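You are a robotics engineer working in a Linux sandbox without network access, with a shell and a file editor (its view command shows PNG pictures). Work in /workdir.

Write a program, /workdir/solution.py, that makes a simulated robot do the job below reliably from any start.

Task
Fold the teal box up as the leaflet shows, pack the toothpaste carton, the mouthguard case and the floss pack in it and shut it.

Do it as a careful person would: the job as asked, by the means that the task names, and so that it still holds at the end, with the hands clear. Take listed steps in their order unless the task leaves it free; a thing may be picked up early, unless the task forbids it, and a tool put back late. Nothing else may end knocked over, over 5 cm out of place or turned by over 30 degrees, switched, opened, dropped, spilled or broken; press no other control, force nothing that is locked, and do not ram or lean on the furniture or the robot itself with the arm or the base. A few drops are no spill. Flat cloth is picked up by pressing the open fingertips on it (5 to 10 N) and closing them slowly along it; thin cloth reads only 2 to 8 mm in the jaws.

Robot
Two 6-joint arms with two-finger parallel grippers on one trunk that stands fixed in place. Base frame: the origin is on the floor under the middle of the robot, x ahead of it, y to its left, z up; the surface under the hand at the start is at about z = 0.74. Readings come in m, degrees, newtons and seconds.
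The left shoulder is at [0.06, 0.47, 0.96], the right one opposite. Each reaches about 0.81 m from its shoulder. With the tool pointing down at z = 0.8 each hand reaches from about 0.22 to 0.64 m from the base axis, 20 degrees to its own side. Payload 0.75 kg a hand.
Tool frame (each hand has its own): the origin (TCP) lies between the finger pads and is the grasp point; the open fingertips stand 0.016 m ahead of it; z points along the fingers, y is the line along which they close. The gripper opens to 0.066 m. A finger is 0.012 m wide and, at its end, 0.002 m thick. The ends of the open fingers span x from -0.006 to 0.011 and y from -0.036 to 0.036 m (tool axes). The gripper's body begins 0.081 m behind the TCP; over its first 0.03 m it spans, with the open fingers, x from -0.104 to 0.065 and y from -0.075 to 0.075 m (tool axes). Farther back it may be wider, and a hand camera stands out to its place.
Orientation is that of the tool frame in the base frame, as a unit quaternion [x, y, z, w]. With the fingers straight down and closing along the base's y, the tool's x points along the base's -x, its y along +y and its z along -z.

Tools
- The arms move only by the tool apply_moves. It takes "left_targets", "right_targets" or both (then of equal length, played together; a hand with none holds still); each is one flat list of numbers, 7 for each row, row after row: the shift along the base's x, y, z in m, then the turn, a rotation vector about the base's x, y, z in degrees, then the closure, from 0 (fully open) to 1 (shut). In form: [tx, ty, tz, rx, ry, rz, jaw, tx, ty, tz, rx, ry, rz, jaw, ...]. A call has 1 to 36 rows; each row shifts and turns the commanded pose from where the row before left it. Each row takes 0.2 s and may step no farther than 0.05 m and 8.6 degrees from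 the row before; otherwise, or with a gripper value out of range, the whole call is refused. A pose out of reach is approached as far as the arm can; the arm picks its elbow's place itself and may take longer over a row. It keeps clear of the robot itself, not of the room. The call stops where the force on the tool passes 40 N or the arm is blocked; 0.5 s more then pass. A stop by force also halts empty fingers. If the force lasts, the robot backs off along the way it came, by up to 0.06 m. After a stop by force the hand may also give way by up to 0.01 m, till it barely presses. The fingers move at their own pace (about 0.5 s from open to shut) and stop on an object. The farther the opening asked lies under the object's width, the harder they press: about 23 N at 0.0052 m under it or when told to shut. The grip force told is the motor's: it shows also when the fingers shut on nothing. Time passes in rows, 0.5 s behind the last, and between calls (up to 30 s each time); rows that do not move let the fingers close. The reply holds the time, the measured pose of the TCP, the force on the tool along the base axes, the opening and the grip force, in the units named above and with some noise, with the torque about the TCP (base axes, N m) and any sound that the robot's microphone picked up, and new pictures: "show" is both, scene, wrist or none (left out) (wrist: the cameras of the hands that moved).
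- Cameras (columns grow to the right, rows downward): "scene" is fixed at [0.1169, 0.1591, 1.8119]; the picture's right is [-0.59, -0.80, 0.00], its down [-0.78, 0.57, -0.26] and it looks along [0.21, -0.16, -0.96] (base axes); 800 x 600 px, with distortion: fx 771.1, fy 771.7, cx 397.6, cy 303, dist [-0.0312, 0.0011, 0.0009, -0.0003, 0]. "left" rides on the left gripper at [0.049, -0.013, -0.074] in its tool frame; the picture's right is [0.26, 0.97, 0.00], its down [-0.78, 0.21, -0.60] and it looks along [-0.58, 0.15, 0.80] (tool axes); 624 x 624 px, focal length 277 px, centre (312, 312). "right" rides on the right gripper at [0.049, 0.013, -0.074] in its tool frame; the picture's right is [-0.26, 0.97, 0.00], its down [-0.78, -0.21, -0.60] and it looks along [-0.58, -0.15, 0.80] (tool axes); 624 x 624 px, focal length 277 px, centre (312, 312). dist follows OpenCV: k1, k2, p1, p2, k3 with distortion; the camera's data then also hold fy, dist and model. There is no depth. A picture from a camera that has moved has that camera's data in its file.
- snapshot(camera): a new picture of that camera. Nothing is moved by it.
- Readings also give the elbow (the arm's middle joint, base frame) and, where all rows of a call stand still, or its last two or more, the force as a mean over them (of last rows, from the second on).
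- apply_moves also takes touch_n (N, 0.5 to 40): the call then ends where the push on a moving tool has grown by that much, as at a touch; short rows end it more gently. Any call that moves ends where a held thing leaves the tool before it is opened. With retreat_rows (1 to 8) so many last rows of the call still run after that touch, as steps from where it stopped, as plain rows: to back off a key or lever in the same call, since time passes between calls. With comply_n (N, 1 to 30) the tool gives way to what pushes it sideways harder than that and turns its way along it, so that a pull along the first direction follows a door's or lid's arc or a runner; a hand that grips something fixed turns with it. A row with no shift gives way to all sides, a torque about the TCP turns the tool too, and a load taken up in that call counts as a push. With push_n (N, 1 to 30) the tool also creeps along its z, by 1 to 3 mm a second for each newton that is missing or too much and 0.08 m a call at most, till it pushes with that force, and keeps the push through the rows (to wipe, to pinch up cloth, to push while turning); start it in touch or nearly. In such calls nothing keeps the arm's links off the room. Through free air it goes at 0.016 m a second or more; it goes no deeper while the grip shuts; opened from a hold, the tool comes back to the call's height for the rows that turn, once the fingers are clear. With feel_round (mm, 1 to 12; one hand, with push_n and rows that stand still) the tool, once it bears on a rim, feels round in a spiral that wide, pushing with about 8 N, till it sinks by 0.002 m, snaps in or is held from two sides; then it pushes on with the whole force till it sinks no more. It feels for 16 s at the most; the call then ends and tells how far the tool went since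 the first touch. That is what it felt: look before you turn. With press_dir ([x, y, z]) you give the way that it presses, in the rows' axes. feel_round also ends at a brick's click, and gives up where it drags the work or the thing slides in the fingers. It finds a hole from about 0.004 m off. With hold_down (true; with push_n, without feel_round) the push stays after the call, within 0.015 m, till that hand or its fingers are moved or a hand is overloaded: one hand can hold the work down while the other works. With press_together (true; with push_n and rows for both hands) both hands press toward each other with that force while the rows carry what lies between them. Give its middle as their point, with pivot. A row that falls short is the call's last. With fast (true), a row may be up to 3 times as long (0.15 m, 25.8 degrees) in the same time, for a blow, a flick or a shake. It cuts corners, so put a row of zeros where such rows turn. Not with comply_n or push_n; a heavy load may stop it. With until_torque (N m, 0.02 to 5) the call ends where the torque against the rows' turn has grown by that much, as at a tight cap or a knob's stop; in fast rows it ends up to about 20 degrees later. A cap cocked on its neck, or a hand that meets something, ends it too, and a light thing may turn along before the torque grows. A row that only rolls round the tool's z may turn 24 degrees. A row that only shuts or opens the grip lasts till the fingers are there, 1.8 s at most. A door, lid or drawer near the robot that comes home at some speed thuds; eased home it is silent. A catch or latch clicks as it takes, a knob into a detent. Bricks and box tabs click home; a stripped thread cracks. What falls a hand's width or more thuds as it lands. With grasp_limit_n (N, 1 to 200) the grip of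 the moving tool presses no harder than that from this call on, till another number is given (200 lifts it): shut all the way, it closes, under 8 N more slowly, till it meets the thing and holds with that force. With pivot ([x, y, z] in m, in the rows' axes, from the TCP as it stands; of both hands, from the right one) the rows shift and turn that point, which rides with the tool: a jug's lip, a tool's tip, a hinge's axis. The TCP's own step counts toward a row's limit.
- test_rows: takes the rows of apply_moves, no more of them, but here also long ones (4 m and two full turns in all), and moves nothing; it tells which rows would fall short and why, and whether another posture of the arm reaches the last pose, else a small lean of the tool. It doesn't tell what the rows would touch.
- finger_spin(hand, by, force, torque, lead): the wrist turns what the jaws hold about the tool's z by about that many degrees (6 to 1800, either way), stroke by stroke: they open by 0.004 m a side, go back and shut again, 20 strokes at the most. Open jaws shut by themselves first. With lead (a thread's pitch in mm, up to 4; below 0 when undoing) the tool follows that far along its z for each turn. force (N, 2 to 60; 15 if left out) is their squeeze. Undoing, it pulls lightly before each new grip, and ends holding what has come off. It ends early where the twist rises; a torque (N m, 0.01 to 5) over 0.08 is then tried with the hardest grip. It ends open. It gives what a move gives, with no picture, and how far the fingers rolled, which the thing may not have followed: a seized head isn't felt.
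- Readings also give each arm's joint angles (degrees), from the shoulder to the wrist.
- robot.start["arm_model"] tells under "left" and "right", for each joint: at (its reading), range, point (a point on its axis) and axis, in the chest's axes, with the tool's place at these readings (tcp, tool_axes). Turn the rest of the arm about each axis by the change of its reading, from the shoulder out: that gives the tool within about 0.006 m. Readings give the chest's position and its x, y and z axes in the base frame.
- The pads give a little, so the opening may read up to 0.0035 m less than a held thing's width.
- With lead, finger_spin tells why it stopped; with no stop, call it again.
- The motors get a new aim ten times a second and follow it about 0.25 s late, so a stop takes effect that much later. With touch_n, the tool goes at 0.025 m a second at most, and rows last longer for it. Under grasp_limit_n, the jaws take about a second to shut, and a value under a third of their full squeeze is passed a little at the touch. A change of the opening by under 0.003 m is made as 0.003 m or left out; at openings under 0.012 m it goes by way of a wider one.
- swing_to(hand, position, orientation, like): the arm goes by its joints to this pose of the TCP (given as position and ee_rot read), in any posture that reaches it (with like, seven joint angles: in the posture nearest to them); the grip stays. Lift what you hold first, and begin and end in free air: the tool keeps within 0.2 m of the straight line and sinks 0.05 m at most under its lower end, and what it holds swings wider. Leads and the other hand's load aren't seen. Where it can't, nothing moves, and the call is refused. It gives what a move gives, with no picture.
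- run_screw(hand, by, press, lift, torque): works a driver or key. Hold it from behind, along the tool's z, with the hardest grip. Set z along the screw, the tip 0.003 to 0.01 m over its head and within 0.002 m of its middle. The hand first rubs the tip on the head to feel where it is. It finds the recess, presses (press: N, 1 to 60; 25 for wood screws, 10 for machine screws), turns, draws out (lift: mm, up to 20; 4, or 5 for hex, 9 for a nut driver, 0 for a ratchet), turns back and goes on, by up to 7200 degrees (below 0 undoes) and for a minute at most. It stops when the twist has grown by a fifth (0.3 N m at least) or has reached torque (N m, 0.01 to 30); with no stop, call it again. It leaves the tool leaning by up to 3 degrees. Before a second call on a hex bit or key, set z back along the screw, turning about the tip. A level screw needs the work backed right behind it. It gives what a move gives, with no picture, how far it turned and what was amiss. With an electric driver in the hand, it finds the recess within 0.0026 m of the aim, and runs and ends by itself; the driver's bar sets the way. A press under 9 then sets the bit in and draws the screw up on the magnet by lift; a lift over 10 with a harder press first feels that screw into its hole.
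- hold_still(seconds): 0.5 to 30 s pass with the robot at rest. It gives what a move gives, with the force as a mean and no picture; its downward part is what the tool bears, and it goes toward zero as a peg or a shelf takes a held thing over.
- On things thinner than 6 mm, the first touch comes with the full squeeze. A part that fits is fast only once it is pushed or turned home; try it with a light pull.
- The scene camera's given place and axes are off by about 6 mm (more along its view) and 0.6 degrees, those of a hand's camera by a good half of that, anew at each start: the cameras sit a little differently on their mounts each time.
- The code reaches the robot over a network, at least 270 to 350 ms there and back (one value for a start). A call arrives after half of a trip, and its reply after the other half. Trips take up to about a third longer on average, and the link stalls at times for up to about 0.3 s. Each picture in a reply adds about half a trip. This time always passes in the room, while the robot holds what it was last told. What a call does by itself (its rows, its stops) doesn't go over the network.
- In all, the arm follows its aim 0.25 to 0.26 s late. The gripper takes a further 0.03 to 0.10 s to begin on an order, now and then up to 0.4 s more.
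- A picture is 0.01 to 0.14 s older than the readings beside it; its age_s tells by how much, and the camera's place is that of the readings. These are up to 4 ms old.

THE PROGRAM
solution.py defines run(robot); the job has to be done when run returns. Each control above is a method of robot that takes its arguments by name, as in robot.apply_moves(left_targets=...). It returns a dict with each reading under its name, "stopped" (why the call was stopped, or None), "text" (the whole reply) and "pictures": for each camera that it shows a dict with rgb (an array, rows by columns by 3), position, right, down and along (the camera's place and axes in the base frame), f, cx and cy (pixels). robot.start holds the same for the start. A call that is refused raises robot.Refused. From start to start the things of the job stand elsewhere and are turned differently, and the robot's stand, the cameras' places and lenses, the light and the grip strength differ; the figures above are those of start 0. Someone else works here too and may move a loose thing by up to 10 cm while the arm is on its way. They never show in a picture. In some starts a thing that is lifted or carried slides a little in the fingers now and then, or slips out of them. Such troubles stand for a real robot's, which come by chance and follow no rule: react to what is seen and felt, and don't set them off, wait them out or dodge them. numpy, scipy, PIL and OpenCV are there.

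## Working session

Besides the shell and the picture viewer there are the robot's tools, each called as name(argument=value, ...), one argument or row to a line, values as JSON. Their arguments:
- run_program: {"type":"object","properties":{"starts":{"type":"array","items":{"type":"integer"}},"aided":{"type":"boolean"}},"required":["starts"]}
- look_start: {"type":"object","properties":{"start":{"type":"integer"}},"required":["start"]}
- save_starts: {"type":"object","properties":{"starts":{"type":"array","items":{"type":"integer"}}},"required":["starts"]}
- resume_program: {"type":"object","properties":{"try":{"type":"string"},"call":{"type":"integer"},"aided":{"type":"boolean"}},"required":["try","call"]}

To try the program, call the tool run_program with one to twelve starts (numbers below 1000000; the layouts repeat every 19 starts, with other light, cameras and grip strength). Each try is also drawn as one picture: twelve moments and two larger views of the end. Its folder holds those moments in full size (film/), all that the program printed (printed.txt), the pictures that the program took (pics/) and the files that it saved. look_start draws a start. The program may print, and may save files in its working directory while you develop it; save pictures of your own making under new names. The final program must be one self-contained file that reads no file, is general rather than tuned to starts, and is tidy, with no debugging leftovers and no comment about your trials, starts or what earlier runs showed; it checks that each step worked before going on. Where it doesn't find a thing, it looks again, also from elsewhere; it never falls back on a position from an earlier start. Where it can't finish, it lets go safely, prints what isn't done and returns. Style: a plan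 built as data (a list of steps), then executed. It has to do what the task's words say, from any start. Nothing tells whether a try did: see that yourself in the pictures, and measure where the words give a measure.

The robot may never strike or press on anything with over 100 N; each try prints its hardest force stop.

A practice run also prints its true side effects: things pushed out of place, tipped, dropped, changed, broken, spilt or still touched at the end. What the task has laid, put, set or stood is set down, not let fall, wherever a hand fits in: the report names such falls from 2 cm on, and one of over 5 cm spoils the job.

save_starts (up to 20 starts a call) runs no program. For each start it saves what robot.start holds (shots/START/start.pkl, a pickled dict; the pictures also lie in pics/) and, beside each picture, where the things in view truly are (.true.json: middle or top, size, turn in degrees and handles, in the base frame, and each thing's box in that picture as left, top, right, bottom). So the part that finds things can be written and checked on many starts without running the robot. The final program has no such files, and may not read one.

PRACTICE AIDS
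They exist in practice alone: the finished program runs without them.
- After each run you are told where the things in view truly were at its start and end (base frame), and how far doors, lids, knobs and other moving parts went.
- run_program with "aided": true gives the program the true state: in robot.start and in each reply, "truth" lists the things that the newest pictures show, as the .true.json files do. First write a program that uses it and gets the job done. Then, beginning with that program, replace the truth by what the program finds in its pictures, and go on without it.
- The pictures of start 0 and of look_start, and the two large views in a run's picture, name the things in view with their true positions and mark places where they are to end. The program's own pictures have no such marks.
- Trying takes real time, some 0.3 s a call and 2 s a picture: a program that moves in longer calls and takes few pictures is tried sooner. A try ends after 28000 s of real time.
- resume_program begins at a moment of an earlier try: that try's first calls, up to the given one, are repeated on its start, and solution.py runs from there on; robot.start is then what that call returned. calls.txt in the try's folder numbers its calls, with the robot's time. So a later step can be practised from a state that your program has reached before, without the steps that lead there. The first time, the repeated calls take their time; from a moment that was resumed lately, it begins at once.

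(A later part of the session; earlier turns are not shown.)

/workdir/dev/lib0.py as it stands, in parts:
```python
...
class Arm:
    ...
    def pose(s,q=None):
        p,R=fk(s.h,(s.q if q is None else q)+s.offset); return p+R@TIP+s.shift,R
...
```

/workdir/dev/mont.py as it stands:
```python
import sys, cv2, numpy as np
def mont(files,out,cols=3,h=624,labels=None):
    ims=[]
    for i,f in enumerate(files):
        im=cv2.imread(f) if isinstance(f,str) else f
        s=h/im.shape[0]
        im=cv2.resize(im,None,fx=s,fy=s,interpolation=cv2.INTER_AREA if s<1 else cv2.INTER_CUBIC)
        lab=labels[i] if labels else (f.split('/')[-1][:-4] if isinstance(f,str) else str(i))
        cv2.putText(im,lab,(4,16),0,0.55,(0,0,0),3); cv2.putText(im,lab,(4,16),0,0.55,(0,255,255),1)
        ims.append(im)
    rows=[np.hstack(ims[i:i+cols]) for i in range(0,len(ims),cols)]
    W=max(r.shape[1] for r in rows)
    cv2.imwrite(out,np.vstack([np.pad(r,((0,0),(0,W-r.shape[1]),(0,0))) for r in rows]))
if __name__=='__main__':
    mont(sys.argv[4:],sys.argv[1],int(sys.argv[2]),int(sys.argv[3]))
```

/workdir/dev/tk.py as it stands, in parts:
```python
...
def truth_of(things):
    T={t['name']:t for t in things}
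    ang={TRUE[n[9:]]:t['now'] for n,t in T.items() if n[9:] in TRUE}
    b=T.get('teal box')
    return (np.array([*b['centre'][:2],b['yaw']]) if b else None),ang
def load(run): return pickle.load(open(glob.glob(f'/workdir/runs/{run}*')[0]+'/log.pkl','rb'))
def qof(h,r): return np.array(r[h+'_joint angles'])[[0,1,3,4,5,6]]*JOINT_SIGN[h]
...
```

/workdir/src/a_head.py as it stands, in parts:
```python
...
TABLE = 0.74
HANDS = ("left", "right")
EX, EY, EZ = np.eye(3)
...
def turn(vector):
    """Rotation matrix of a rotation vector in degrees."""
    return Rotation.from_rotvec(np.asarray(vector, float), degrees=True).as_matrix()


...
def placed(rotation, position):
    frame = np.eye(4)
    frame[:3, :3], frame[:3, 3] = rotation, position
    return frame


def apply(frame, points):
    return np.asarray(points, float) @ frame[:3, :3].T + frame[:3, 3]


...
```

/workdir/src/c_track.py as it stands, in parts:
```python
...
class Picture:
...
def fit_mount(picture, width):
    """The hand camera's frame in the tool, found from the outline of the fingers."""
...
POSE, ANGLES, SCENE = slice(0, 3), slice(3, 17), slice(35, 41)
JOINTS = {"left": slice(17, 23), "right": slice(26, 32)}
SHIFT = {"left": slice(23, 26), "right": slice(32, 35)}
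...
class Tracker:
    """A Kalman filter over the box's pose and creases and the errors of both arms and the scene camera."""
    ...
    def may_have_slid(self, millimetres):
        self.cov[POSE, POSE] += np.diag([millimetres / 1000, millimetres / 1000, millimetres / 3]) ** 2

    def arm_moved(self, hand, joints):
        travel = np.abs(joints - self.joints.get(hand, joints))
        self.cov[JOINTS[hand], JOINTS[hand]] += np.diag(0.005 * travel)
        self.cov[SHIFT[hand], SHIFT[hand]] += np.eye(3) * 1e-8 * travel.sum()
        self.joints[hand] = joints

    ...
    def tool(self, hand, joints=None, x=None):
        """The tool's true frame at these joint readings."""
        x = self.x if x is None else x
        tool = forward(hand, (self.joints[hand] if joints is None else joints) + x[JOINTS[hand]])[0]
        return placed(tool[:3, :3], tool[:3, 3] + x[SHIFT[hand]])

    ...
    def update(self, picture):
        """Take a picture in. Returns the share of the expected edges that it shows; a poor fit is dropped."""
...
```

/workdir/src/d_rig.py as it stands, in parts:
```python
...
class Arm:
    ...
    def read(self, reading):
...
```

run_program(
  starts=[0,5,3],
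  aided=true,
)

```text
start 0: the program ran to its end; ended at 183 s after 81 calls; force stops 1, the hardest at 40 N; side effects: none; picture: runs/017_start0/film.png
truly, at the start (base frame, m): teal box middle [0.332, 0.114, 0.741], turned -10.0 degrees; toothpaste carton middle [0.253, -0.136, 0.753], turned -16.0 degrees; teal box inside top [0.332, 0.116, 0.743], turned -10.0 degrees; mouthguard case middle [0.487, -0.256, 0.752], turned 124.0 degrees; floss pack middle [0.434, -0.159, 0.75], turned -126.0 degrees; teal box back wall middle [0.35, 0.216, 0.741], turned to -0.0 degrees (shut 90.0, open 0.0); teal box front wall middle [0.313, 0.013, 0.741], turned to -0.0 degrees (shut 90.0, open 0.0); teal box left side middle [0.22, 0.134, 0.741], turned to -0.0 degrees (shut 90.0, open 0.0); teal box right side middle [0.443, 0.094, 0.741], turned to -0.0 degrees (shut 90.0, open 0.0); teal box wall top middle [0.308, -0.017, 0.741], turned to -0.0 degrees (shut 90.0, open 0.0); teal box left back ear middle [0.239, 0.235, 0.741], turned to 0.0 degrees (shut 90.0, open 0.0); teal box right back ear middle [0.461, 0.195, 0.741], turned to 0.0 degrees (shut 90.0, open 0.0); teal box left front ear middle [0.202, 0.034, 0.741], turned to -0.0 degrees (shut 90.0, open 0.0); teal box right front ear middle [0.425, -0.007, 0.741], turned to -0.0 degrees (shut 90.0, open 0.0); teal box inner wall middle [0.303, -0.046, 0.741], turned to -0.0 degrees (shut 90.0, open 0.0); teal box lid middle [0.367, 0.313, 0.741], turned to 0.0 degrees (shut 90.0, open 0.0)
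truly, at the end (base frame, m): teal box middle [0.253, 0.126, 0.742], turned -8.0 degrees; toothpaste carton middle [0.253, -0.136, 0.753], turned -16.0 degrees; teal box inside top [0.253, 0.128, 0.744], turned -8.0 degrees; mouthguard case middle [0.487, -0.256, 0.752], turned 124.0 degrees; floss pack middle [0.434, -0.159, 0.75], turned -126.0 degrees; teal box lid flap middle [0.293, 0.418, 0.742], turned to -0.1 degrees (shut 90.0, open 0.0); new sieve middle [0.3, -0.7, 0.766], turned -90.0 degrees; teal box lid middle [0.28, 0.325, 0.742], turned to 0.6 degrees (shut 90.0, open 0.0); teal box left lid wing middle [0.179, 0.343, 0.742], turned to -0.1 degrees (shut 90.0, open 0.0); teal box right lid wing middle [0.382, 0.315, 0.742], turned to 0.2 degrees (shut 90.0, open 0.0); teal box back wall middle [0.267, 0.228, 0.742], turned to -0.8 degrees (shut 90.0, open 0.0); teal box left back ear middle [0.155, 0.243, 0.74], turned to 0.7 degrees (shut 90.0, open 0.0)
truly, parts that move: teal box back wall turns from 90 (shut) to 0 (open) degrees: -0 at the start, -4 to -0 on the way, -0.8 at the end; teal box front wall turns from 90 (shut) to 0 (open) degrees: -0 at the start, -1.7 to 0.5 on the way, 0.5 at the end; teal box left side turns from 90 (shut) to 0 (open) degrees: -0 at the start, -21.4 to -0 on the way, -6.7 at the end; teal box right side turns from 90 (shut) to 0 (open) degrees: -0 at the start, -0.2 to 0.1 on the way, -0.2 at the end; teal box wall top turns from 90 (shut) to 0 (open) degrees: -0 at the start, -1.2 to 0.9 on the way, 0.9 at the end; teal box left back ear turns from 90 (shut) to 0 (open) degrees: 0 at the start, -1.7 to 0.7 on the way, 0.7 at the end; teal box right back ear turns from 90 (shut) to 0 (open) degrees: 0 at the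 start, 0 to 0.5 on the way, 0.5 at the end; teal box left front ear turns from 90 (shut) to 0 (open) degrees: -0 at the start, -1.6 to 0.3 on the way, -0.6 at the end
 0.] F [ 2 -1  6] w=66.0 [  0.291   0.126 -11.      0.   ]
64 REACH , approached as far as the arm can: row 1 (row 1: the arm would meet the robot's body; short by 0.039 m and 1.0 degrees)
right_position: [0.2675, -0.4945, 1.0467]
right_ee_rot: [-0.706, 0.708, -0.004,
  64 l err [0. 0. 0.] F [ 1 -1  4] w=56.6 [  0.291   0.126 -11.      0.   ]
65 REACH , approached as far as the arm can: row 1 (row 1: the arm would meet the robot's body; short by 0.033 m and 3.0 degrees)
right_position: [0.2675, -0.4945, 1.0467]
right_ee_rot: [-0.706, 0.708, -0.004,
  65 l err [0. 0. 0.] F [ 2 -1  3] w=33.3 [  0.291   0.126 -11.      0.   ]
67 REACH , approached as far as the arm can: row 11 (row 11: the arm would meet the robot's body; short by 0.005 m and 7.0 degrees)
right_position: [0.2675, -0.4945, 1.0467]
right_ee_rot: [-0.706, 0.708, -0.00
  67 l err [0. 0. 0.] F [37 -2 12] w=60.5 [  0.295   0.123 -11.      0.   ]
68 STOP stopped in row 2 (left hand): the force on the tool passed its limit at 40 N (the readings are from after the stop) (hand on the robot's body); the commanded pose is now the measured one
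  68 l err [0. 0. 0.] F [-3  5 -1] w=43.7 [  0.295   0.122 -11.      0.   ]
69 REACH , approached as far as the arm can: row 1 (row 1: the arm would meet the robot's body; short by 0.034 m and 6.0 degrees)
right_position: [0.2675, -0.4945, 1.0467]
right_ee_rot: [-0.706, 0.708, -0.004,
  69 l err [0. 0. 0.] F [-3  5  0] w=26.0 [  0.295   0.122 -11.      0.   ]
71 STOP stopped in row 13 (left hand): the arm was blocked (hand on the robot's body); the commanded pose is now the measured one
  72 see left 0.52 d[31.9 10.3  1. ] ns=0(40) fs=0(46) nfe=-2(0) front=-2(-0) back=-2
== 5 fold_over call 72 t=None
73 REACH , approached as far as the arm can: row 1 (row 1: the arm would meet the robot's body; short by 0.012 m and 7.0 degrees)
right_position: [0.2675, -0.4945, 1.0468]
right_ee_rot: [-0.706, 0.708, -0.004,
74 REACH , approached as far as the arm can: row 3 (row 3: the arm would meet the robot's body; short by 0.005 m and 3.0 degrees)
right_position: [0.2675, -0.4945, 1.0468]
right_ee_rot: [-0.706, 0.708, -0.004,
  74 l err [0. 0. 0.] F [ 15 -10   1] w=0.0 [  0.258   0.127 -10.     33.   ] ns=-21 nbe=-2 back=-4 lid=-2
  75 l err [-10.8  -0.1  -3.8] F [-6  9  3] w=0.0 [ 0.253  0.126 -8.     0.   ] ns=-7
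  76 l err [-10.    0.   -1.3] F [-12  10   6] w=0.0 [ 0.253  0.126 -8.     0.   ] ns=-7
  81 see scene 0.94 d[12.1  7.6  0.8]
== 6 END call 81 [ 0.265  0.134 -7.182]

start 5: the program ran to its end; ended at 180 s after 81 calls; force stops 1, the hardest at 40 N; side effects: none; picture: runs/017_start5/film.png
truly, at the start (base frame, m): teal box middle [0.314, 0.15, 0.741], turned -32.0 degrees; toothpaste carton middle [0.449, -0.31, 0.753], turned 77.0 degrees; teal box inside top [0.315, 0.151, 0.743], turned -32.0 degrees; mouthguard case middle [0.359, -0.168, 0.752], turned -158.0 degrees; floss pack middle [0.453, -0.063, 0.75], turned -114.0 degrees; teal box right side middle [0.41, 0.09, 0.741], turned to -0.0 degrees (shut 90.0, open 0.0); teal box right front ear middle [0.356, 0.003, 0.741], turned to -0.0 degrees (shut 90.0, open 0.0); teal box front wall middle [0.26, 0.062, 0.741], turned to -0.0 degrees (shut 90.0, open 0.0); teal box wall top middle [0.244, 0.037, 0.741], turned to -0.0 degrees (shut 90.0, open 0.0); teal box inner wall middle [0.228, 0.012, 0.741], turned to -0.0 degrees (shut 90.0, open 0.0); teal box right back ear middle [0.464, 0.177, 0.741], turned to 0.0 degrees (shut 90.0, open 0.0); teal box back wall middle [0.369, 0.237, 0.741], turned to -0.0 degrees (shut 90.0, open 0.0); teal box left side middle [0.218, 0.21, 0.741], turned to -0.0 degrees (shut 90.0, open 0.0); teal box left front ear middle [0.164, 0.123, 0.741], turned to -0.0 degrees (shut 90.0, open 0.0); teal box left back ear middle [0.273, 0.297, 0.741], turned to 0.0 degrees (shut 90.0, open 0.0); teal box right lid wing middle [0.509, 0.269, 0.741], turned to 0.0 degrees (shut 90.0, open 0.0)
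truly, at the end (base frame, m): teal box middle [0.28, 0.145, 0.742], turned -29.0 degrees; toothpaste carton middle [0.449, -0.31, 0.753], turned 77.0 degrees; teal box inside top [0.281, 0.147, 0.743], turned -29.0 degrees; mouthguard case middle [0.359, -0.168, 0.752], turned -158.0 degrees; floss pack middle [0.453, -0.063, 0.75], turned -114.0 degrees; teal box left lid wing middle [0.29, 0.374, 0.742], turned to 0.0 degrees (shut 90.0, open 0.0); teal box lid flap middle [0.423, 0.402, 0.741], turned to 0.0 degrees (shut 90.0, open 0.0); teal box lid middle [0.378, 0.321, 0.742], turned to -0.0 degrees (shut 90.0, open 0.0); teal box left back ear middle [0.231, 0.29, 0.742], turned to 0.2 degrees (shut 90.0, open 0.0); teal box back wall middle [0.33, 0.235, 0.742], turned to 0.0 degrees (shut 90.0, open 0.0); teal box right lid wing middle [0.469, 0.274, 0.742], turned to 0.2 degrees (shut 90.0, open 0.0)
truly, parts that move: teal box right side turns from 90 (shut) to 0 (open) degrees: -0 at the start, -0 to 3.5 on the way, 3.5 at the end; teal box right front ear turns from 90 (shut) to 0 (open) degrees: -0 at the start, -0 to 0.4 on the way, 0.4 at the end; teal box front wall turns from 90 (shut) to 0 (open) degrees: -0 at the start, -0 to 0.1 on the way, 0 at the end; teal box wall top turns from 90 (shut) to 0 (open) degrees: -0 at the start, -0 to -0 on the way, -0 at the end; teal box inner wall turns from 90 (shut) to 0 (open) degrees: -0 at the start, -0 to -0 on the way, -0 at the end; teal box right back ear turns from 90 (shut) to 0 (open) degrees: 0 at the start, 0 to 1.3 on the way, 1.3 at the end; teal box back wall turns from 90 (shut) to 0 (open) degrees: -0 at the start, -0 to -0 on the way, 0 at the end; teal box left side turns from 90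 (shut) to 0 (open) degrees: -0 at the start, -0 to -0 on the way, 0 at the end
4935, 1.0471]
right_ee_rot: [0.707, -0.707, 0.002, 
  64 l err [0. 0. 0.] F [-1  1  4] w=47.9 [  0.281   0.144 -29.      0.   ] fs=3
65 REACH , approached as far as the arm can: row 1 (row 1: the arm would meet the robot's body; short by 0.034 m and 2.0 degrees)
right_position: [0.2661, -0.4935, 1.0471]
right_ee_rot: [0.707, -0.707, 0.002, 
  65 l err [0. 0. 0.] F [-1  0  7] w=30.1 [  0.281   0.144 -29.      0.   ] fs=3
67 STOP stopped in row 2 (left hand): the arm was blocked (arm near the robot's body); the commanded pose is now the measured one
  67 l err [0. 0. 0.] F [ 10 -10   1] w=65.5 [  0.281   0.144 -29.      0.   ] fs=3
68 REACH , approached as far as the arm can: row 1 (row 1: the arm would meet the robot's body; short by 0.042 m and 3.0 degrees)
right_position: [0.2661, -0.4935, 1.0471]
right_ee_rot: [0.707, -0.707, 0.002, 
  68 l err [0. 0. 0.] F [ 3 -6  0] w=51.1 [  0.281   0.144 -29.      0.   ] fs=3
69 REACH , approached as far as the arm can: row 1 (row 1: the arm would meet the robot's body; short by 0.032 m and 4.0 degrees)
right_position: [0.2661, -0.4935, 1.0471]
right_ee_rot: [0.707, -0.707, 0.002, 
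  69 l err [0. 0. 0.] F [ 0  0 -4] w=30.1 [  0.281   0.144 -29.      0.   ] fs=3
71 STOP stopped in row 3 (left hand): the arm was blocked (arm near the robot's body); the commanded pose is now the measured one
  72 see left 0.36 d[-0.8  0.   0.2] ns=0(40) fs=3(104)
== 5 fold_over call 72 t=None
73 REACH , approached as far as the arm can: row 1 (row 1: the arm would meet the robot's body; short by 0.022 m and 1.0 degrees)
right_position: [0.2661, -0.4935, 1.0471]
right_ee_rot: [0.707, -0.707, 0.002, 
74 REACH , approached as far as the arm can: row 1 (row 1: the arm would meet the robot's body; short by 0.004 m and 1.0 degrees)
right_position: [0.2661, -0.4935, 1.0471]
right_ee_rot: [0.707, -0.707, 0.002, 
  74 l err [0. 0. 0.] F [ 1 -1  1] w=0.0 [  0.281   0.144 -29.      0.   ] fs=3
  75 l err [-4.9  3.  -8.6] F [-5 10  3] w=0.0 [  0.281   0.144 -29.      0.   ] fs=3
  76 l err [-3.5  2.5 -6.1] F [-13  10   5] w=0.0 [  0.281   0.144 -29.      0.   ] fs=3
  81 see scene 0.37 d[ 50. -35.  29.]
  81 see scene 0.44 d[32. -9.  8.]
Traceback (most recent call last):
  File "solution.py", line 871, in run
    f(rig,*a)
    ~^^^^^^^^
  File "solution.py", line 796, in fold_over
    find_box(rig)
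    ~~~~~~~~^^^^^
  File "solution.py", line 690, in find_box
    raise Trouble("the box is not in sight")
<run_path>.Trouble: the box is not in sight

start 3: the program ran to its end; ended at 178 s after 81 calls; force stops 0; side effects: none; picture: runs/017_start3/film.png
truly, at the start (base frame, m): teal box middle [0.433, 0.236, 0.741], turned 6.0 degrees; toothpaste carton middle [0.356, -0.007, 0.753], turned -19.0 degrees; teal box inside top [0.433, 0.237, 0.743], turned 6.0 degrees; mouthguard case middle [0.344, -0.103, 0.752], turned -39.0 degrees; floss pack middle [0.505, -0.03, 0.75], turned 81.0 degrees; teal box left front ear middle [0.331, 0.123, 0.741], turned to -0.0 degrees (shut 90.0, open 0.0); teal box left side middle [0.321, 0.225, 0.741], turned to -0.0 degrees (shut 90.0, open 0.0); teal box front wall middle [0.443, 0.133, 0.741], turned to -0.0 degrees (shut 90.0, open 0.0); teal box wall top middle [0.446, 0.103, 0.741], turned to -0.0 degrees (shut 90.0, open 0.0); teal box left back ear middle [0.311, 0.327, 0.741], turned to 0.0 degrees (shut 90.0, open 0.0); teal box inner wall middle [0.449, 0.074, 0.741], turned to -0.0 degrees (shut 90.0, open 0.0); teal box back wall middle [0.423, 0.339, 0.741], turned to -0.0 degrees (shut 90.0, open 0.0); teal box right front ear middle [0.556, 0.145, 0.741], turned to -0.0 degrees (shut 90.0, open 0.0); teal box right side middle [0.546, 0.247, 0.741], turned to -0.0 degrees (shut 90.0, open 0.0); teal box left lid wing middle [0.312, 0.429, 0.741], turned to 0.0 degrees (shut 90.0, open 0.0); teal box lid middle [0.414, 0.436, 0.741], turned to 0.0 degrees (shut 90.0, open 0.0)
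truly, at the end (base frame, m): teal box middle [0.25, 0.157, 0.742], turned -1.0 degrees; toothpaste carton middle [0.348, -0.065, 0.753], turned 10.0 degrees; teal box inside top [0.25, 0.159, 0.743], turned -1.0 degrees; mouthguard case middle [0.347, -0.119, 0.752], turned -32.0 degrees; floss pack middle [0.505, -0.03, 0.75], turned 81.0 degrees; new sieve middle [0.35, -0.55, 0.766], turned -90.0 degrees; teal box lid flap middle [0.253, 0.452, 0.742], turned to -0.0 degrees (shut 90.0, open 0.0); teal box lid middle [0.252, 0.359, 0.742], turned to 0.0 degrees (shut 90.0, open 0.0); teal box right lid wing middle [0.355, 0.361, 0.742], turned to 0.9 degrees (shut 90.0, open 0.0); teal box back wall middle [0.251, 0.261, 0.742], turned to 0.0 degrees (shut 90.0, open 0.0); teal box right back ear middle [0.364, 0.259, 0.743], turned to -0.1 degrees (shut 90.0, open 0.0)
truly, parts that move: teal box left front ear turns from 90 (shut) to 0 (open) degrees: -0 at the start, -0.7 to 0.9 on the way, -0.5 at the end; teal box left side turns from 90 (shut) to 0 (open) degrees: -0 at the start, -18.6 to -0 on the way, -6.5 at the end; teal box front wall turns from 90 (shut) to 0 (open) degrees: -0 at the start, -0 to 0.7 on the way, 0.2 at the end; teal box wall top turns from 90 (shut) to 0 (open) degrees: -0 at the start, -0 to 0.7 on the way, 0.6 at the end; teal box left back ear turns from 90 (shut) to 0 (open) degrees: 0 at the start, -1.5 to 0.9 on the way, -1.2 at the end; teal box inner wall turns from 90 (shut) to 0 (open) degrees: -0 at the start, -0 to 0.6 on the way, 0.5 at the end; teal box back wall turns from 90 (shut) to 0 (open) degrees: -0 at the start, -5.3 to 0.5 on the way, 0 at the end; teal box right front ear turns from 90 (shut) to 0 (open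) degrees: -0 at the start, -0 to 1 on the way, 0 at the end
ees)
right_position: [0.2675, -0.4942, 1.0449]
right_ee_rot: [-0.705, 0.71, -0.004, 
  63 l err [0. 0. 0.] F [1 0 6] w=66.1 [0.305 0.156 4.    0.   ] fs=2
64 REACH , approached as far as the arm can: row 1 (row 1: the arm would meet the robot's body; short by 0.04 m and 1.0 degrees)
right_position: [0.2675, -0.4942, 1.0449]
right_ee_rot: [-0.705, 0.71, -0.004, 0
  64 l err [0. 0. 0.] F [1 1 5] w=47.9 [0.305 0.156 4.    0.   ] fs=2
65 REACH , approached as far as the arm can: row 1 (row 1: the arm would meet the robot's body; short by 0.019 m and 2.0 degrees)
right_position: [0.2675, -0.4942, 1.0449]
right_ee_rot: [-0.705, 0.71, -0.004, 
  65 l err [0. 0. 0.] F [ 0 -2  6] w=26.9 [0.305 0.156 4.    0.   ] fs=2
67 STOP stopped in row 7 (left hand): the arm was blocked (hand on the robot's body); the commanded pose is now the measured one
  67 l err [0. 0. 0.] F [10 -9 -7] w=65.8 [0.305 0.157 4.    0.   ] fs=2
68 REACH , approached as far as the arm can: row 1 (row 1: the arm would meet the robot's body; short by 0.005 m and 5.0 degrees)
right_position: [0.2675, -0.4942, 1.0449]
right_ee_rot: [-0.705, 0.71, -0.004, 
  68 l err [0. 0. 0.] F [ 8 -8 -8] w=47.9 [0.305 0.157 4.    0.   ] fs=2
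69 REACH , approached as far as the arm can: row 3 (row 3: the arm would meet the robot's body; short by 0.009 m and 8.0 degrees)
right_position: [0.2675, -0.4942, 1.0449]
right_ee_rot: [-0.705, 0.71, -0.004, 
  69 l err [0. 0. 0.] F [ 7 -8 -8] w=21.0 [0.305 0.157 4.    0.   ] fs=2
71 STOP stopped in row 13 (left hand): the arm was blocked (hand on the robot's body); the commanded pose is now the measured one
  72 see left 0.12 d[29.5  2.5  3.4] ns=-0(40) fs=2(57) back=-4(-0) lid=-3(-0)
== 5 fold_over call 72 t=None
73 REACH , approached as far as the arm can: row 1 (row 1: the arm would meet the robot's body; short by 0.011 m and 4.0 degrees)
right_position: [0.2675, -0.4942, 1.0449]
right_ee_rot: [-0.705, 0.71, -0.004, 
74 REACH , approached as far as the arm can: row 3 (row 3: the arm would meet the robot's body; short by 0.005 m and 2.0 degrees)
right_position: [0.2675, -0.4942, 1.0449]
right_ee_rot: [-0.705, 0.71, -0.004, 
  74 l err [0. 0. 0.] F [ 12 -10   0] w=0.0 [ 0.266  0.147 -1.    38.   ] ns=-19 fs=3 back=-5 lid=-3
  75 l err [-7.9  4.3 -4.4] F [-5 11  3] w=0.0 [ 0.251  0.157 -1.     0.   ] ns=-6 fs=2
  76 l err [-8.   2.6 -2.5] F [-12  11   6] w=0.0 [ 0.251  0.157 -1.     0.   ] ns=-6 fs=2
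  81 see scene 0.94 d[17.  -0.1  2. ]
== 6 END call 81 [0.267 0.157 1.04 ]
```

```bash
cd /workdir; sed -n '1,/== 4/p' runs/017_start3/printed.txt | cut -c1-150; echo; sed -n '/== 2/,/== 3/p' runs/017_start0/printed.txt | cut -c1-150; grep -A8 '== 1' runs/017_start5/printed.txt
```

```text
== 0 get_ready call 0 t=0.0
  3 see scene 0.99 d[13.9  7.9 -0.1]
== 1 slide_blank call 3 t=None
  5 see left 0.99 d[10.7  1.3  0.2]
  7 l err [-0.5 -0.6  2.2] F [-12   5  11] w=65.8 [0.434 0.235 6.    0.   ]
  8 l err [ 0.3 -1.5  3.2] F [-4  6 -1] w=66.1 [0.398 0.194 6.    0.   ]
  11 see scene 0.98 d[10.5  1.6  0.9]
  13 see left 0.99 d[10.4  1.6  0.9]
  15 l err [ 0.7 -0.5  2.4] F [-11   8  13] w=66.1 [0.398 0.194 6.    0.   ]
  16 l err [ 2.  -1.8  2.4] F [ 3 -4 -3] w=66.1 [0.375 0.172 9.    0.   ]
  19 see scene 0.99 d[11.3  0.8  0.4]
  21 see left 0.99 d[11.3  0.8  0.4]
  23 l err [-0.5 -0.3  2.7] F [-7  5 16] w=66.1 [0.375 0.172 9.    0.   ]
  24 l err [ 1.1 -2.2  2.8] F [ 3 -3 -3] w=66.1 [ 0.362  0.158 10.     0.   ]
  27 see scene 0.99 d[11.   1.3  0.7]
  29 see left 0.99 d[11.   1.2  0.7]
  31 l err [ 0.5 -0.3  2.6] F [-8  8 14] w=66.1 [ 0.362  0.158 10.     0.   ]
  32 l err [ 1.6 -1.9  2.8] F [ 4 -3  0] w=66.1 [ 0.353  0.149 11.     0.   ]
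  35 see scene 0.99 d[11.3  1.1 -0. ]
== 2 prise_up call 35 t=None
  37 see left 1.00 d[11.1  1.   0. ]
  39 see left 1.00 d[11.   1.3  0. ]
  40 l err [ 1.1 -1.3 10.1] F [-15  11  20] w=64.4 [ 0.353  0.149 11.     0.   ]
  41 l err [ 6.9 -2.3  9.4] F [-3  6 15] w=48.6 [ 0.355  0.149 10.     0.   ]
  42 l err [ 1.7 -1.8  3.2] F [ 3 -3  7] w=32.5 [ 0.356  0.149 10.     0.   ] fs=2
  44 l err [ 5.  -2.8  9.7] F [-9  9 12] w=65.5 [ 0.351  0.146 10.     0.   ]
  45 l err [ 4.3 -3.5  9.2] F [10 -5 -2] w=45.8 [0.352 0.146 9.    0.   ] fs=2
  46 l err [-0.1 -0.3 -1. ] F [ 3 -1  4] w=0.0 [0.357 0.148 9.    0.   ] fs=2
  49 see left 1.00 d[20.9 -4.1  4. ] fs=2(5)
== 3 fold_over call 49 t=None
  51 l err [ -1.2   1.4 -16.1] F [ 14 -10  -7] w=0.0 [0.306 0.156 4.    0.   ] fs=2
  52 l err [ -1.8   1.3 -12.8] F [-13  11   2] w=0.0 [0.306 0.156 4.    0.   ] fs=2
  53 l err [ 1.2 -0.8 -7.8] F [ 0  0 14] w=0.0 [0.306 0.155 4.    0.   ] fs=2
  58 see scene 0.85 d[16.5  1.5  1.4]
== 4 prise_up call 58 t=None

== 2 prise_up call 35 t=None
  37 see left 0.98 d[ 8.1  8.4 -0.5]
  39 see left 0.94 d[ 7.7  8.4 -0.4]
  40 l err [ 2.   0.9 10.2] F [-16  15  18] w=63.9 [  0.321   0.112 -10.      0.   ]
  41 l err [ 7.5 -0.1  9.4] F [-4  8 13] w=48.2 [  0.323   0.111 -10.      0.   ]
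  42 l err [-1.1  0.7 -1.7] F [ 2 -3  4] w=15.6 [  0.322   0.111 -10.      0.   ]
  44 l err [6.9 0.1 9.5] F [-8  9 10] w=64.9 [  0.321   0.111 -10.      0.   ]
  45 l err [ 5.8 -0.6  8.9] F [ 7 -5 -2] w=46.7 [  0.32    0.111 -10.      0.   ]
  46 l err [-0.5  1.6 -2.2] F [ 3 -4  4] w=0.0 [  0.327   0.111 -10.      0.   ]
  49 see left 0.88 d[13.9  1.9 -0.4] fs=0(19)
== 3 fold_over call 49 t=None
== 1 slide_blank call 3 t=None
  5 see left 0.99 d[-3.2  1.1  0.4]
  7 l err [ 0.6 -1.8  2.8] F [-2  2 10] w=66.1 [  0.314   0.15  -32.      0.   ]
  8 l err [0.5 1.2 2.6] F [-6 12 11] w=66.1 [  0.312   0.126 -29.      0.   ]
  11 see scene 0.98 d[-3.   1.5  0.1]
  13 see left 0.98 d[-3.2  1.5  0.1]
  15 l err [ 1.1 -0.9  2.7] F [ 1  2 25] w=66.1 [  0.312   0.125 -29.      0.   ]
  16 l err [ 5.7 -0.9  3.7] F [ 8 -7  4] w=65.8 [  0.314   0.118 -28.      0.   ]
  19 see scene 0.99 d[-2.1  1.2  0.3]
```

```bash
cd /workdir; python3 - <<'E'
import sys,cv2
sys.path.insert(0,'dev')
from mont import mont
ims=[];l=[]
for r in('017_start3','017_start0'):
    for n in(40,41,42,45):
        ims.append(cv2.imread(f'runs/{r}/pics/{n:03d}_left.png')[130:430,130:480]); l.append(f'{r[4:]} {n}')
mont(ims,'v/a.png',4,380,l)
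E
grep -n "pinch\|tilt" runs/016_start17/printed.txt | head -4; sed -n 40,43p runs/017_start3/calls.txt | cut -c1-300
```

```text
3:pinch -0 w=50.7 f=6.4 F=[-5. 10. 16.] [0.304 0.05  0.122]
4:tilt 51 w=49.3 f=6.9 F=[-0.  2. 18.] [0.303 0.048 0.14 ]
40 77.4 s apply_moves
41 83.5 s apply_moves
42 86.3 s apply_moves
43 88.9 s hold_still[ WARN:0@0.010] global loadsave.cpp:275 findDecoder imread_('runs/017_start3/pics/040_left.png'): can't open/read file: check file path/integrity
Traceback (most recent call last):
  File "<stdin>", line 7, in <module>
TypeError: 'NoneType' object is not subscriptable
```

View /workdir/v/a.png

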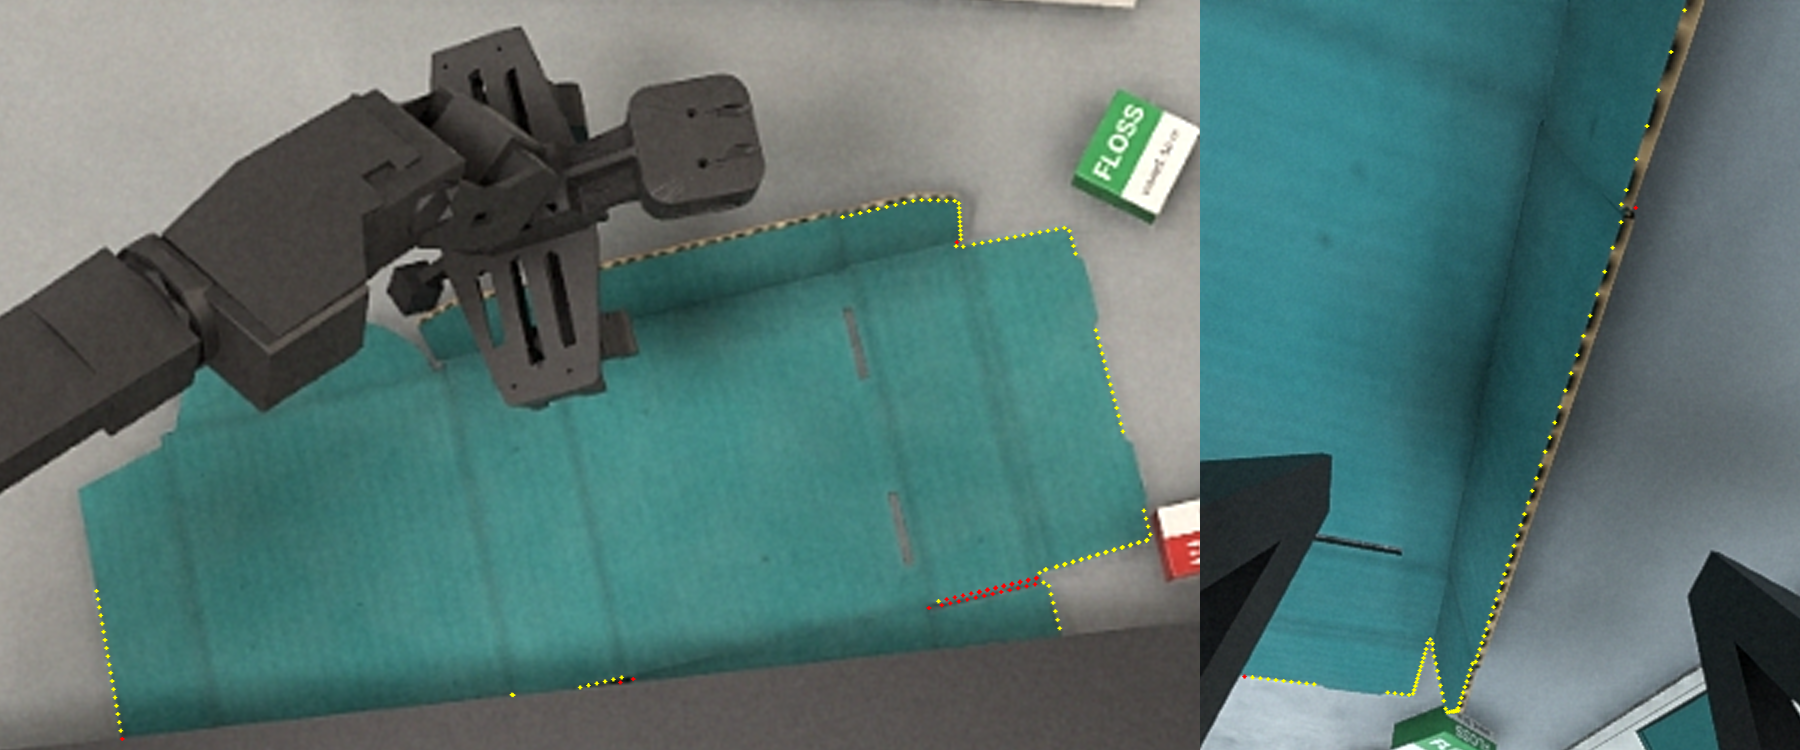

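```bash
cd /workdir; cat > dev/pic.py <<'E'
"""pic.py cols height  run:call:cam[:l,t,r,b] ...  (cam l/r/s; run may be left out to repeat)"""
import sys,glob,pickle,cv2,numpy as np
sys.path.insert(0,'/workdir/dev')
from mont import mont
logs={};ims=[];labs=[];run=None;crop={}
for a in sys.argv[3:]:
    p=a.split(':'); run=p[0] or run; cam={'l':'left','r':'right','s':'scene'}[p[2]]
    if run not in logs: logs[run]=pickle.load(open(glob.glob(f'/workdir/runs/{run}*')[0]+'/log.pkl','rb'))
    if len(p)>3: crop[cam]=[int(v) for v in p[3].split(',')]
    for n in p[1].split(','):
        r=[e for e in logs[run] if str(e[0])==n][0][1]; im=r['pictures'][cam]['rgb'][...,::-1]
        if cam in crop: c=crop[cam]; im=im[c[1]:c[3],c[0]:c[2]]
        ims.append(im.copy()); labs.append(f'{run} {n}')
mont(ims,'/workdir/v/a.png',int(sys.argv[1]),int(sys.argv[2]),labs)
E
python3 dev/pic.py 4 340 017_start3:40,41,42,45:l:130,130,480,430 017_start0:40,41,42,45:l; python3 - <<'E'
import pickle
for run in('017_start3','017_start0','017_start5'):
    L=pickle.load(open(f'/workdir/runs/{run}/log.pkl','rb'))
    print([(n,r.get('time_s'),r.get('left_grip_width'),r.get('left_finger_force')) for n,r,_ in L[39:47]])
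L=pickle.load(open(f'/workdir/runs/016_start17/log.pkl','rb'))
print([(n,r.get('time_s'),r.get('left_grip_width'),r.get('left_finger_force')) for n,r,_ in L[1:7]])
E
```

```text
[(39, None, None, None), (40, 77.4, 0.0644, 0.0), (41, 83.5, 0.0486, 7.5), (42, 86.3, 0.0325, 0.0), (43, 88.9, 0.0, 5.8), (44, 91.3, 0.0655, 0.0), (45, 93.2, 0.0458, 0.0), (46, 95.9, 0.0, 0.0)]
[(39, None, None, None), (40, 78.5, 0.0639, 0.0), (41, 84.7, 0.0482, 6.4), (42, 88.0, 0.0156, 0.1), (43, 90.8, 0.0, 18.0), (44, 93.3, 0.0649, 0.0), (45, 95.2, 0.0467, 0.1), (46, 98.2, 0.0, 0.1)]
[(39, None, None, None), (40, 79.3, 0.0644, 0.1), (41, 85.4, 0.0497, 6.7), (42, 89.0, 0.0213, 0.1), (43, 91.6, 0.0003, 0.0), (44, 94.0, 0.0658, 0.1), (45, 95.4, 0.0532, 0.0), (46, 98.2, 0.0101, 0.2)]
[('over', 3.5, 0.066, 0.1), ('near', 5.3, 0.066, 0.1), ('press', 7.6, 0.0648, 0.1), ('pinch', 13.4, 0.0507, 6.4), ('tilt', 15.9, 0.0493, 6.9), ('open', 18.5, 0.066, 0.0)]
```

View /workdir/v/a.png

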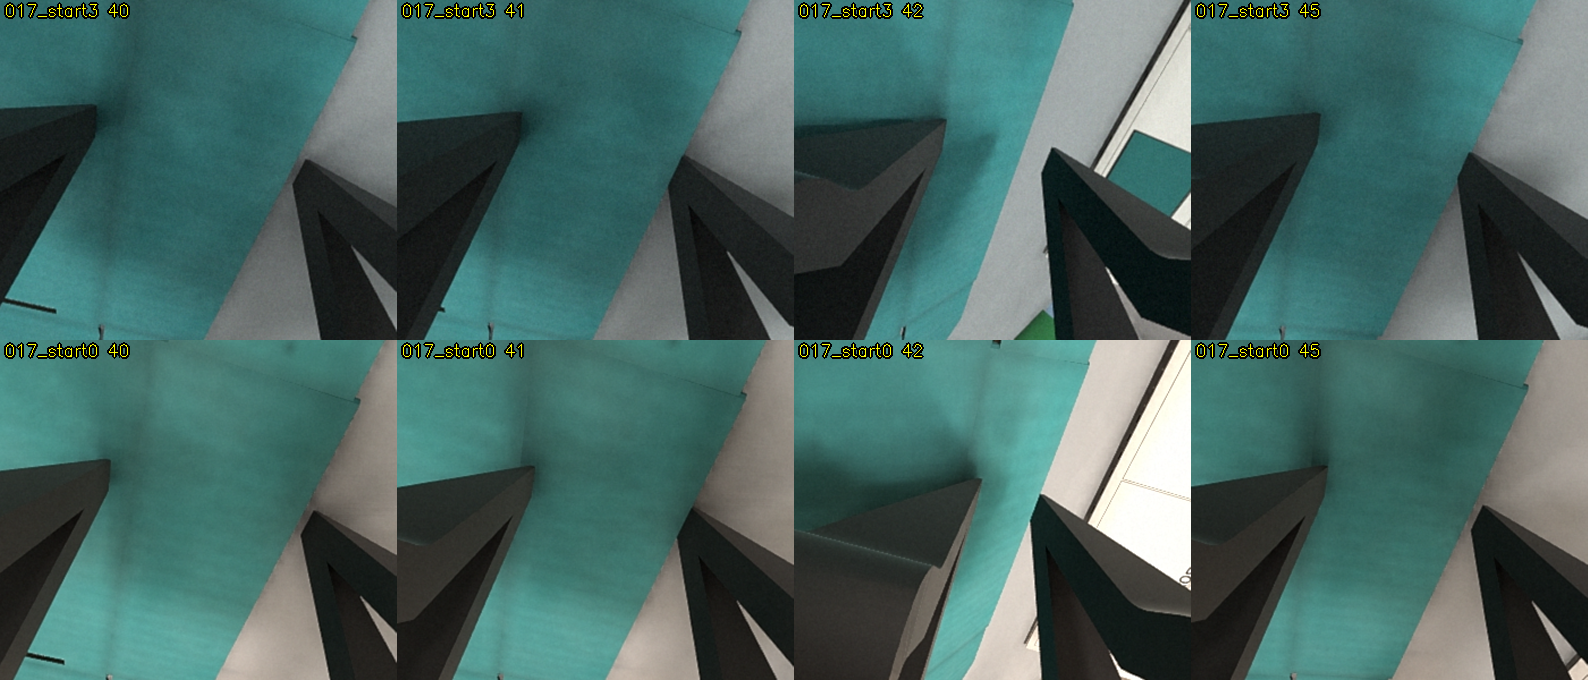

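```bash
cd /workdir; cat > dev/t3.py <<'E'
exec(open('/workdir/dev/tk.py').read())
def tips(t,h,w,pose):
    F=t.tool(h); B=placed(turn(EZ*pose[2]),[pose[0],pose[1],TABLE]); F=np.linalg.inv(B)@F
    return [(apply(F,[0.0039,s*w/2,0.016])*1000).round(1) for s in(-1,1)],np.degrees(np.arcsin([F[2,1],F[2,0],F[1,1]])).round(1)
for run in sys.argv[1:]:
    L=load(run); t=Tracker(); t.mount['left']=fit_mount(Picture('left',L[0][1]['pictures']['left']),66)[0]; n=0
    print(run)
    for tag,r,st in L:
        if 'left_position' in r:
            for h in HANDS: t.arm_moved(h,qof(h,r))
            w=r['left_grip_width']; f=r['left_contact_force']
        if 'left' not in r.get('pictures',{}): continue
        if isinstance(tag,int):
            if tag not in(39,40,41): continue
            if tag==39: t.__dict__.update(st['tracker']); t.joints=dict(t.joints)
        else:
            if tag=='start': t.x[POSE]=truth_of(r['truth'])[0]
            if tag not in('start','over','near','press','pinch') or n>5: continue
        n+=1; t.may_have_slid(1); t.cov[JOINTS['left'],JOINTS['left']]+=np.eye(6)*0.3; t.cov[SHIFT['left'],SHIFT['left']]+=np.eye(3)*4e-6
        a=tips(t,'left',w,t.x[POSE]); sh=t.update(Picture('left',r['pictures']['left']))
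        print(' ',tag,round(sh,2),'prior',*a[0],a[1],'seen',*tips(t,'left',w,t.x[POSE])[0],tips(t,'left',w,t.x[POSE])[1],w,f)
E
cd dev; python3 t3.py 017_start3 017_start0 017_start5 013 014 012; grep -h "tilt\|pinch" ../runs/01[1-4]*/printed.txt | cut -c1-110 | head -40
```

```text
017_start3
  start 0.99 prior [-134.7  -88.2  296. ] [-127.7  -22.5  296.6] [ 0.5  0.4 83.9] seen [-142.9  -93.7  297.3] [-132.6  -28.5  295. ] [-2.  -0.1 80.7] 0.0661 [-0.3, 0.1, 0.0]
  39 1.0 prior [76.2 35.3 17.8] [142.1  35.2  13.1] [-4.1  0.  -0.1] seen [75.8 34.7 18.6] [141.7  34.6  14.2] [-3.9 -0.  -0.1] 0.0661 [0.6, -1.0, 4.7]
  40 0.99 prior [79.2 32.9  3.6] [143.4  33.8  -0.5] [-3.7 -0.1  0.8] seen [78.7 33.1  4.5] [142.9  33.9   0.5] [-3.6 -0.1  0.7] 0.0644 [-14.7, 10.6, 19.5]
  41 0.98 prior [91.6 32.6  2.8] [140.1  32.9   0.1] [-3.1 -0.5  0.3] seen [90.  34.4  4.5] [138.5  35.1   1.7] [-3.4 -0.3  0.8] 0.0486 [-2.7, 5.7, 14.8]
017_start0
  start 0.99 prior [ -1.3 -21.7 248.3] [-12.8  43.3 248.9] [ 0.5  0.4 80. ] seen [  3.3 -28.8 247.7] [ -8.5  36.1 249.3] [ 1.3 -2.5 79.6] 0.066 [-0.2, -0.6, -0.2]
  39 0.95 prior [77.4 37.3 18.5] [143.2  37.5  14.4] [-3.6  0.1  0.2] seen [77.7 36.8 19. ] [143.6  37.   15. ] [-3.5  0.2  0.1] 0.066 [3.7, -2.5, 4.8]
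  40 0.91 prior [79.6 35.6  3.9] [143.4  35.8  -0.3] [-3.8  0.1  0.2] seen [79.1 36.9  5.8] [142.9  37.4   1.6] [-3.8  0.3  0.5] 0.0639 [-15.9, 15.3, 18.1]
  41 0.92 prior [92.4 36.5  3.8] [140.5  36.5   1.3] [-3.  -0.1  0. ] seen [90.3 36.8  4.5] [138.4  36.9   1.7] [-3.3 -0.1  0.2] 0.0482 [-4.4, 7.6, 13.3]
017_start5
  start 1.0 prior [ 74.2 -70.  220.4] [ 39.3 -13.9 221. ] [ 0.5  0.3 58.1] seen [ 74.5 -65.7 219.2] [ 40.4  -9.2 222.1] [ 2.6  0.7 58.7] 0.0661 [-0.3, -0.5, 0.0]
  39 0.98 prior [76.3 36.1 16.5] [142.3  36.2  12.1] [-3.8  0.2  0. ] seen [76.4 35.9 17.2] [142.4  35.9  12.9] [-3.8  0.3 -0. ] 0.0661 [1.1, -0.4, 4.8]
  40 0.95 prior [80.6 33.8  3.6] [144.9  34.4  -0.3] [-3.6 -0.5  0.6] seen [79.3 35.8  5.2] [143.6  36.4   1.1] [-3.7 -0.1  0.5] 0.0644 [-19.5, 18.5, 14.9]
  41 0.93 prior [90.8 36.1  3.4] [140.4  36.5   0.6] [-3.2 -0.3  0.5] seen [88.8 35.4  4.4] [138.4  35.9   1.5] [-3.4 -0.4  0.6] 0.0497 [-10.1, 10.6, 12.4]
013
  start 0.99 prior [ 42.1 -35.7 233.6] [ 50.2  29.7 234.4] [ 0.7  0.5 82.9] seen [ 40.1 -41.4 234. ] [ 48.5  24.1 233.8] [-0.2  1.1 82.7] 0.066 [0.6, 0.0, 0.4]
  over 0.99 prior [74.8 15.1 59. ] [140.7  15.7  56. ] [-2.6 -0.3  0.5] seen [73.7 16.6 62.9] [139.6  17.9  59.7] [-2.8 -1.   1.1] 0.066 [0.2, -0.9, 4.7]
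  near 0.97 prior [77.9 16.5 16.2] [143.9  16.2  14. ] [-1.9 -0.5 -0.3] seen [77.4 18.7 17. ] [143.4  18.   14.9] [-1.9 -0.3 -0.6] 0.066 [-10.2, 12.0, 3.0]
  over 1.0 prior [78.6 11.6 62.7] [144.2  13.3  60.9] [-1.6  0.3  1.5] seen [76.7 18.1 61.7] [142.3  18.7  60.3] [-1.2  1.   0.6] 0.0656 [-11.5, 13.2, 2.2]
  near 0.93 prior [76.5 17.9 16.9] [142.   18.   14.6] [-2.   1.   0.1] seen [74.9 19.3 19.3] [140.4  20.   16.8] [-2.2  1.   0.6] 0.0656 [2.2, -2.1, 4.4]
  over 0.96 prior [72.3 10.8 64.6] [138.1  11.9  62.8] [-1.6  0.9  0.9] seen [78.4 15.1 59.7] [144.1  15.9  57.7] [-1.7  0.7  0.7] 0.0658 [-12.9, 14.1, 1.4]
014
  start 0.99 prior [ 42.1 -35.7 233.6] [ 50.2  29.7 234.4] [ 0.7  0.5 82.9] seen [ 40.1 -41.4 234. ] [ 48.5  24.1 233.8] [-0.2  1.1 82.7] 0.066 [0.6, 0.0, 0.4]
  over 0.98 prior [76.9 12.8 41. ] [142.7  13.3  36.2] [-4.2 -0.9  0.4] seen [74.4 15.5 43.7] [140.2  16.8  38.4] [-4.6 -1.2  1.1] 0.066 [-6.1, 5.9, 4.1]
  near 0.96 prior [76.9 21.1 15.3] [142.7  21.2  10.2] [-4.4  0.6  0.1] seen [78.1 22.2 16.9] [144.   21.9  12.3] [-4.1  0.5 -0.3] 0.066 [-10.9, 12.2, 3.4]
  press 0.96 prior [80.1 17.4  7. ] [144.3  18.8   3.2] [-3.4 -0.   1.3] seen [79.1 19.   7. ] [143.3  20.6   3.1] [-3.5  0.3  1.4] 0.0643 [-6.8, 10.3, 21.0]
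  pinch 0.95 prior [91.2 18.2  5.8] [141.4  19.    3.1] [-3.1 -0.4  1. ] seen [87.5 19.3  6.9] [137.7  20.3   3.9] [-3.4 -0.1  1.1] 0.0503 [6.0, -0.9, 19.8]
  over 0.93 prior [65.2 21.4 43.8] [131.   20.2  39.1] [-4.1  1.1 -1. ] seen [76.6 18.8 39.3] [142.5  18.2  35.1] [-3.7  0.3 -0.5] 0.066 [-12.2, 13.3, 1.8]
012
  start 0.99 prior [ 42.1 -35.7 233.6] [ 50.2  29.7 234.4] [ 0.7  0.5 82.9] seen [ 40.1 -41.4 234. ] [ 48.5  24.1 233.8] [-0.2  1.1 82.7] 0.066 [0.6, 0.0, 0.4]
  over 1.0 prior [74.9 13.7 39.9] [140.8  14.5  36.4] [-3.  -0.6  0.7] seen [73.5 16.4 43.1] [139.4  17.8  39.5] [-3.1 -0.8  1.1] 0.066 [-11.1, 11.7, 3.6]
  near 0.97 prior [75.3 19.6 16.5] [141.3  19.2  13.6] [-2.5  0.4 -0.3] seen [75.7 20.4 18.4] [141.7  20.   15.7] [-2.4  0.3 -0.3] 0.066 [-9.0, 10.4, 3.4]
  pinch 0.95 prior [79.6 17.4  6.4] [141.5  17.2   4.3] [-2.   0.1 -0.2] seen [75.7 20.6  6.5] [137.6  20.5   4.1] [-2.2  0.5 -0.1] 0.0619 [-11.1, 13.2, 15.1]
  over 0.96 prior [73.2 22.8 45.2] [138.7  23.3  42.6] [-2.3  1.5  0.5] seen [75.7 21.8 43.1] [141.3  21.6  41.1] [-1.8  1.3 -0.1] 0.0656 [-11.5, 13.0, 1.7]
  near 0.96 prior [74.6 21.2 15. ] [140.1  21.3  11.2] [-3.3  0.8  0.1] seen [74.7 21.6 16.4] [140.2  21.8  12.5] [-3.4  0.6  0.2] 0.0656 [-3.7, 2.8, 4.2]
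pinch   l err=[ 4.6 -2.7  9.5] F=[ 12 -10   4] w=53.7
tilt    l err=[ 0.1 -0.6 -1.3] F=[ 2 -1  4] w=20.6
pinch 0 w=62.1 f=9.0 F=[-9. 11. 19.] [0.303 0.046 0.122]
tilt 0 w=15.1 f=0.2 F=[ 2. -2.  4.] [0.311 0.047 0.14 ]
pinch 1 w=63.1 f=10.4 F=[-0.  1. 21.] [0.307 0.038 0.14 ]
tilt 5 w=29.2 f=0.2 F=[ 3. -3.  6.] [0.31  0.037 0.14 ]
pinch 5 w=61.5 f=9.2 F=[-4.  3. 22.] [0.305 0.03  0.122]
tilt 6 w=9.4 f=0.0 F=[ 0. -4.  4.] [0.307 0.031 0.14 ]
```

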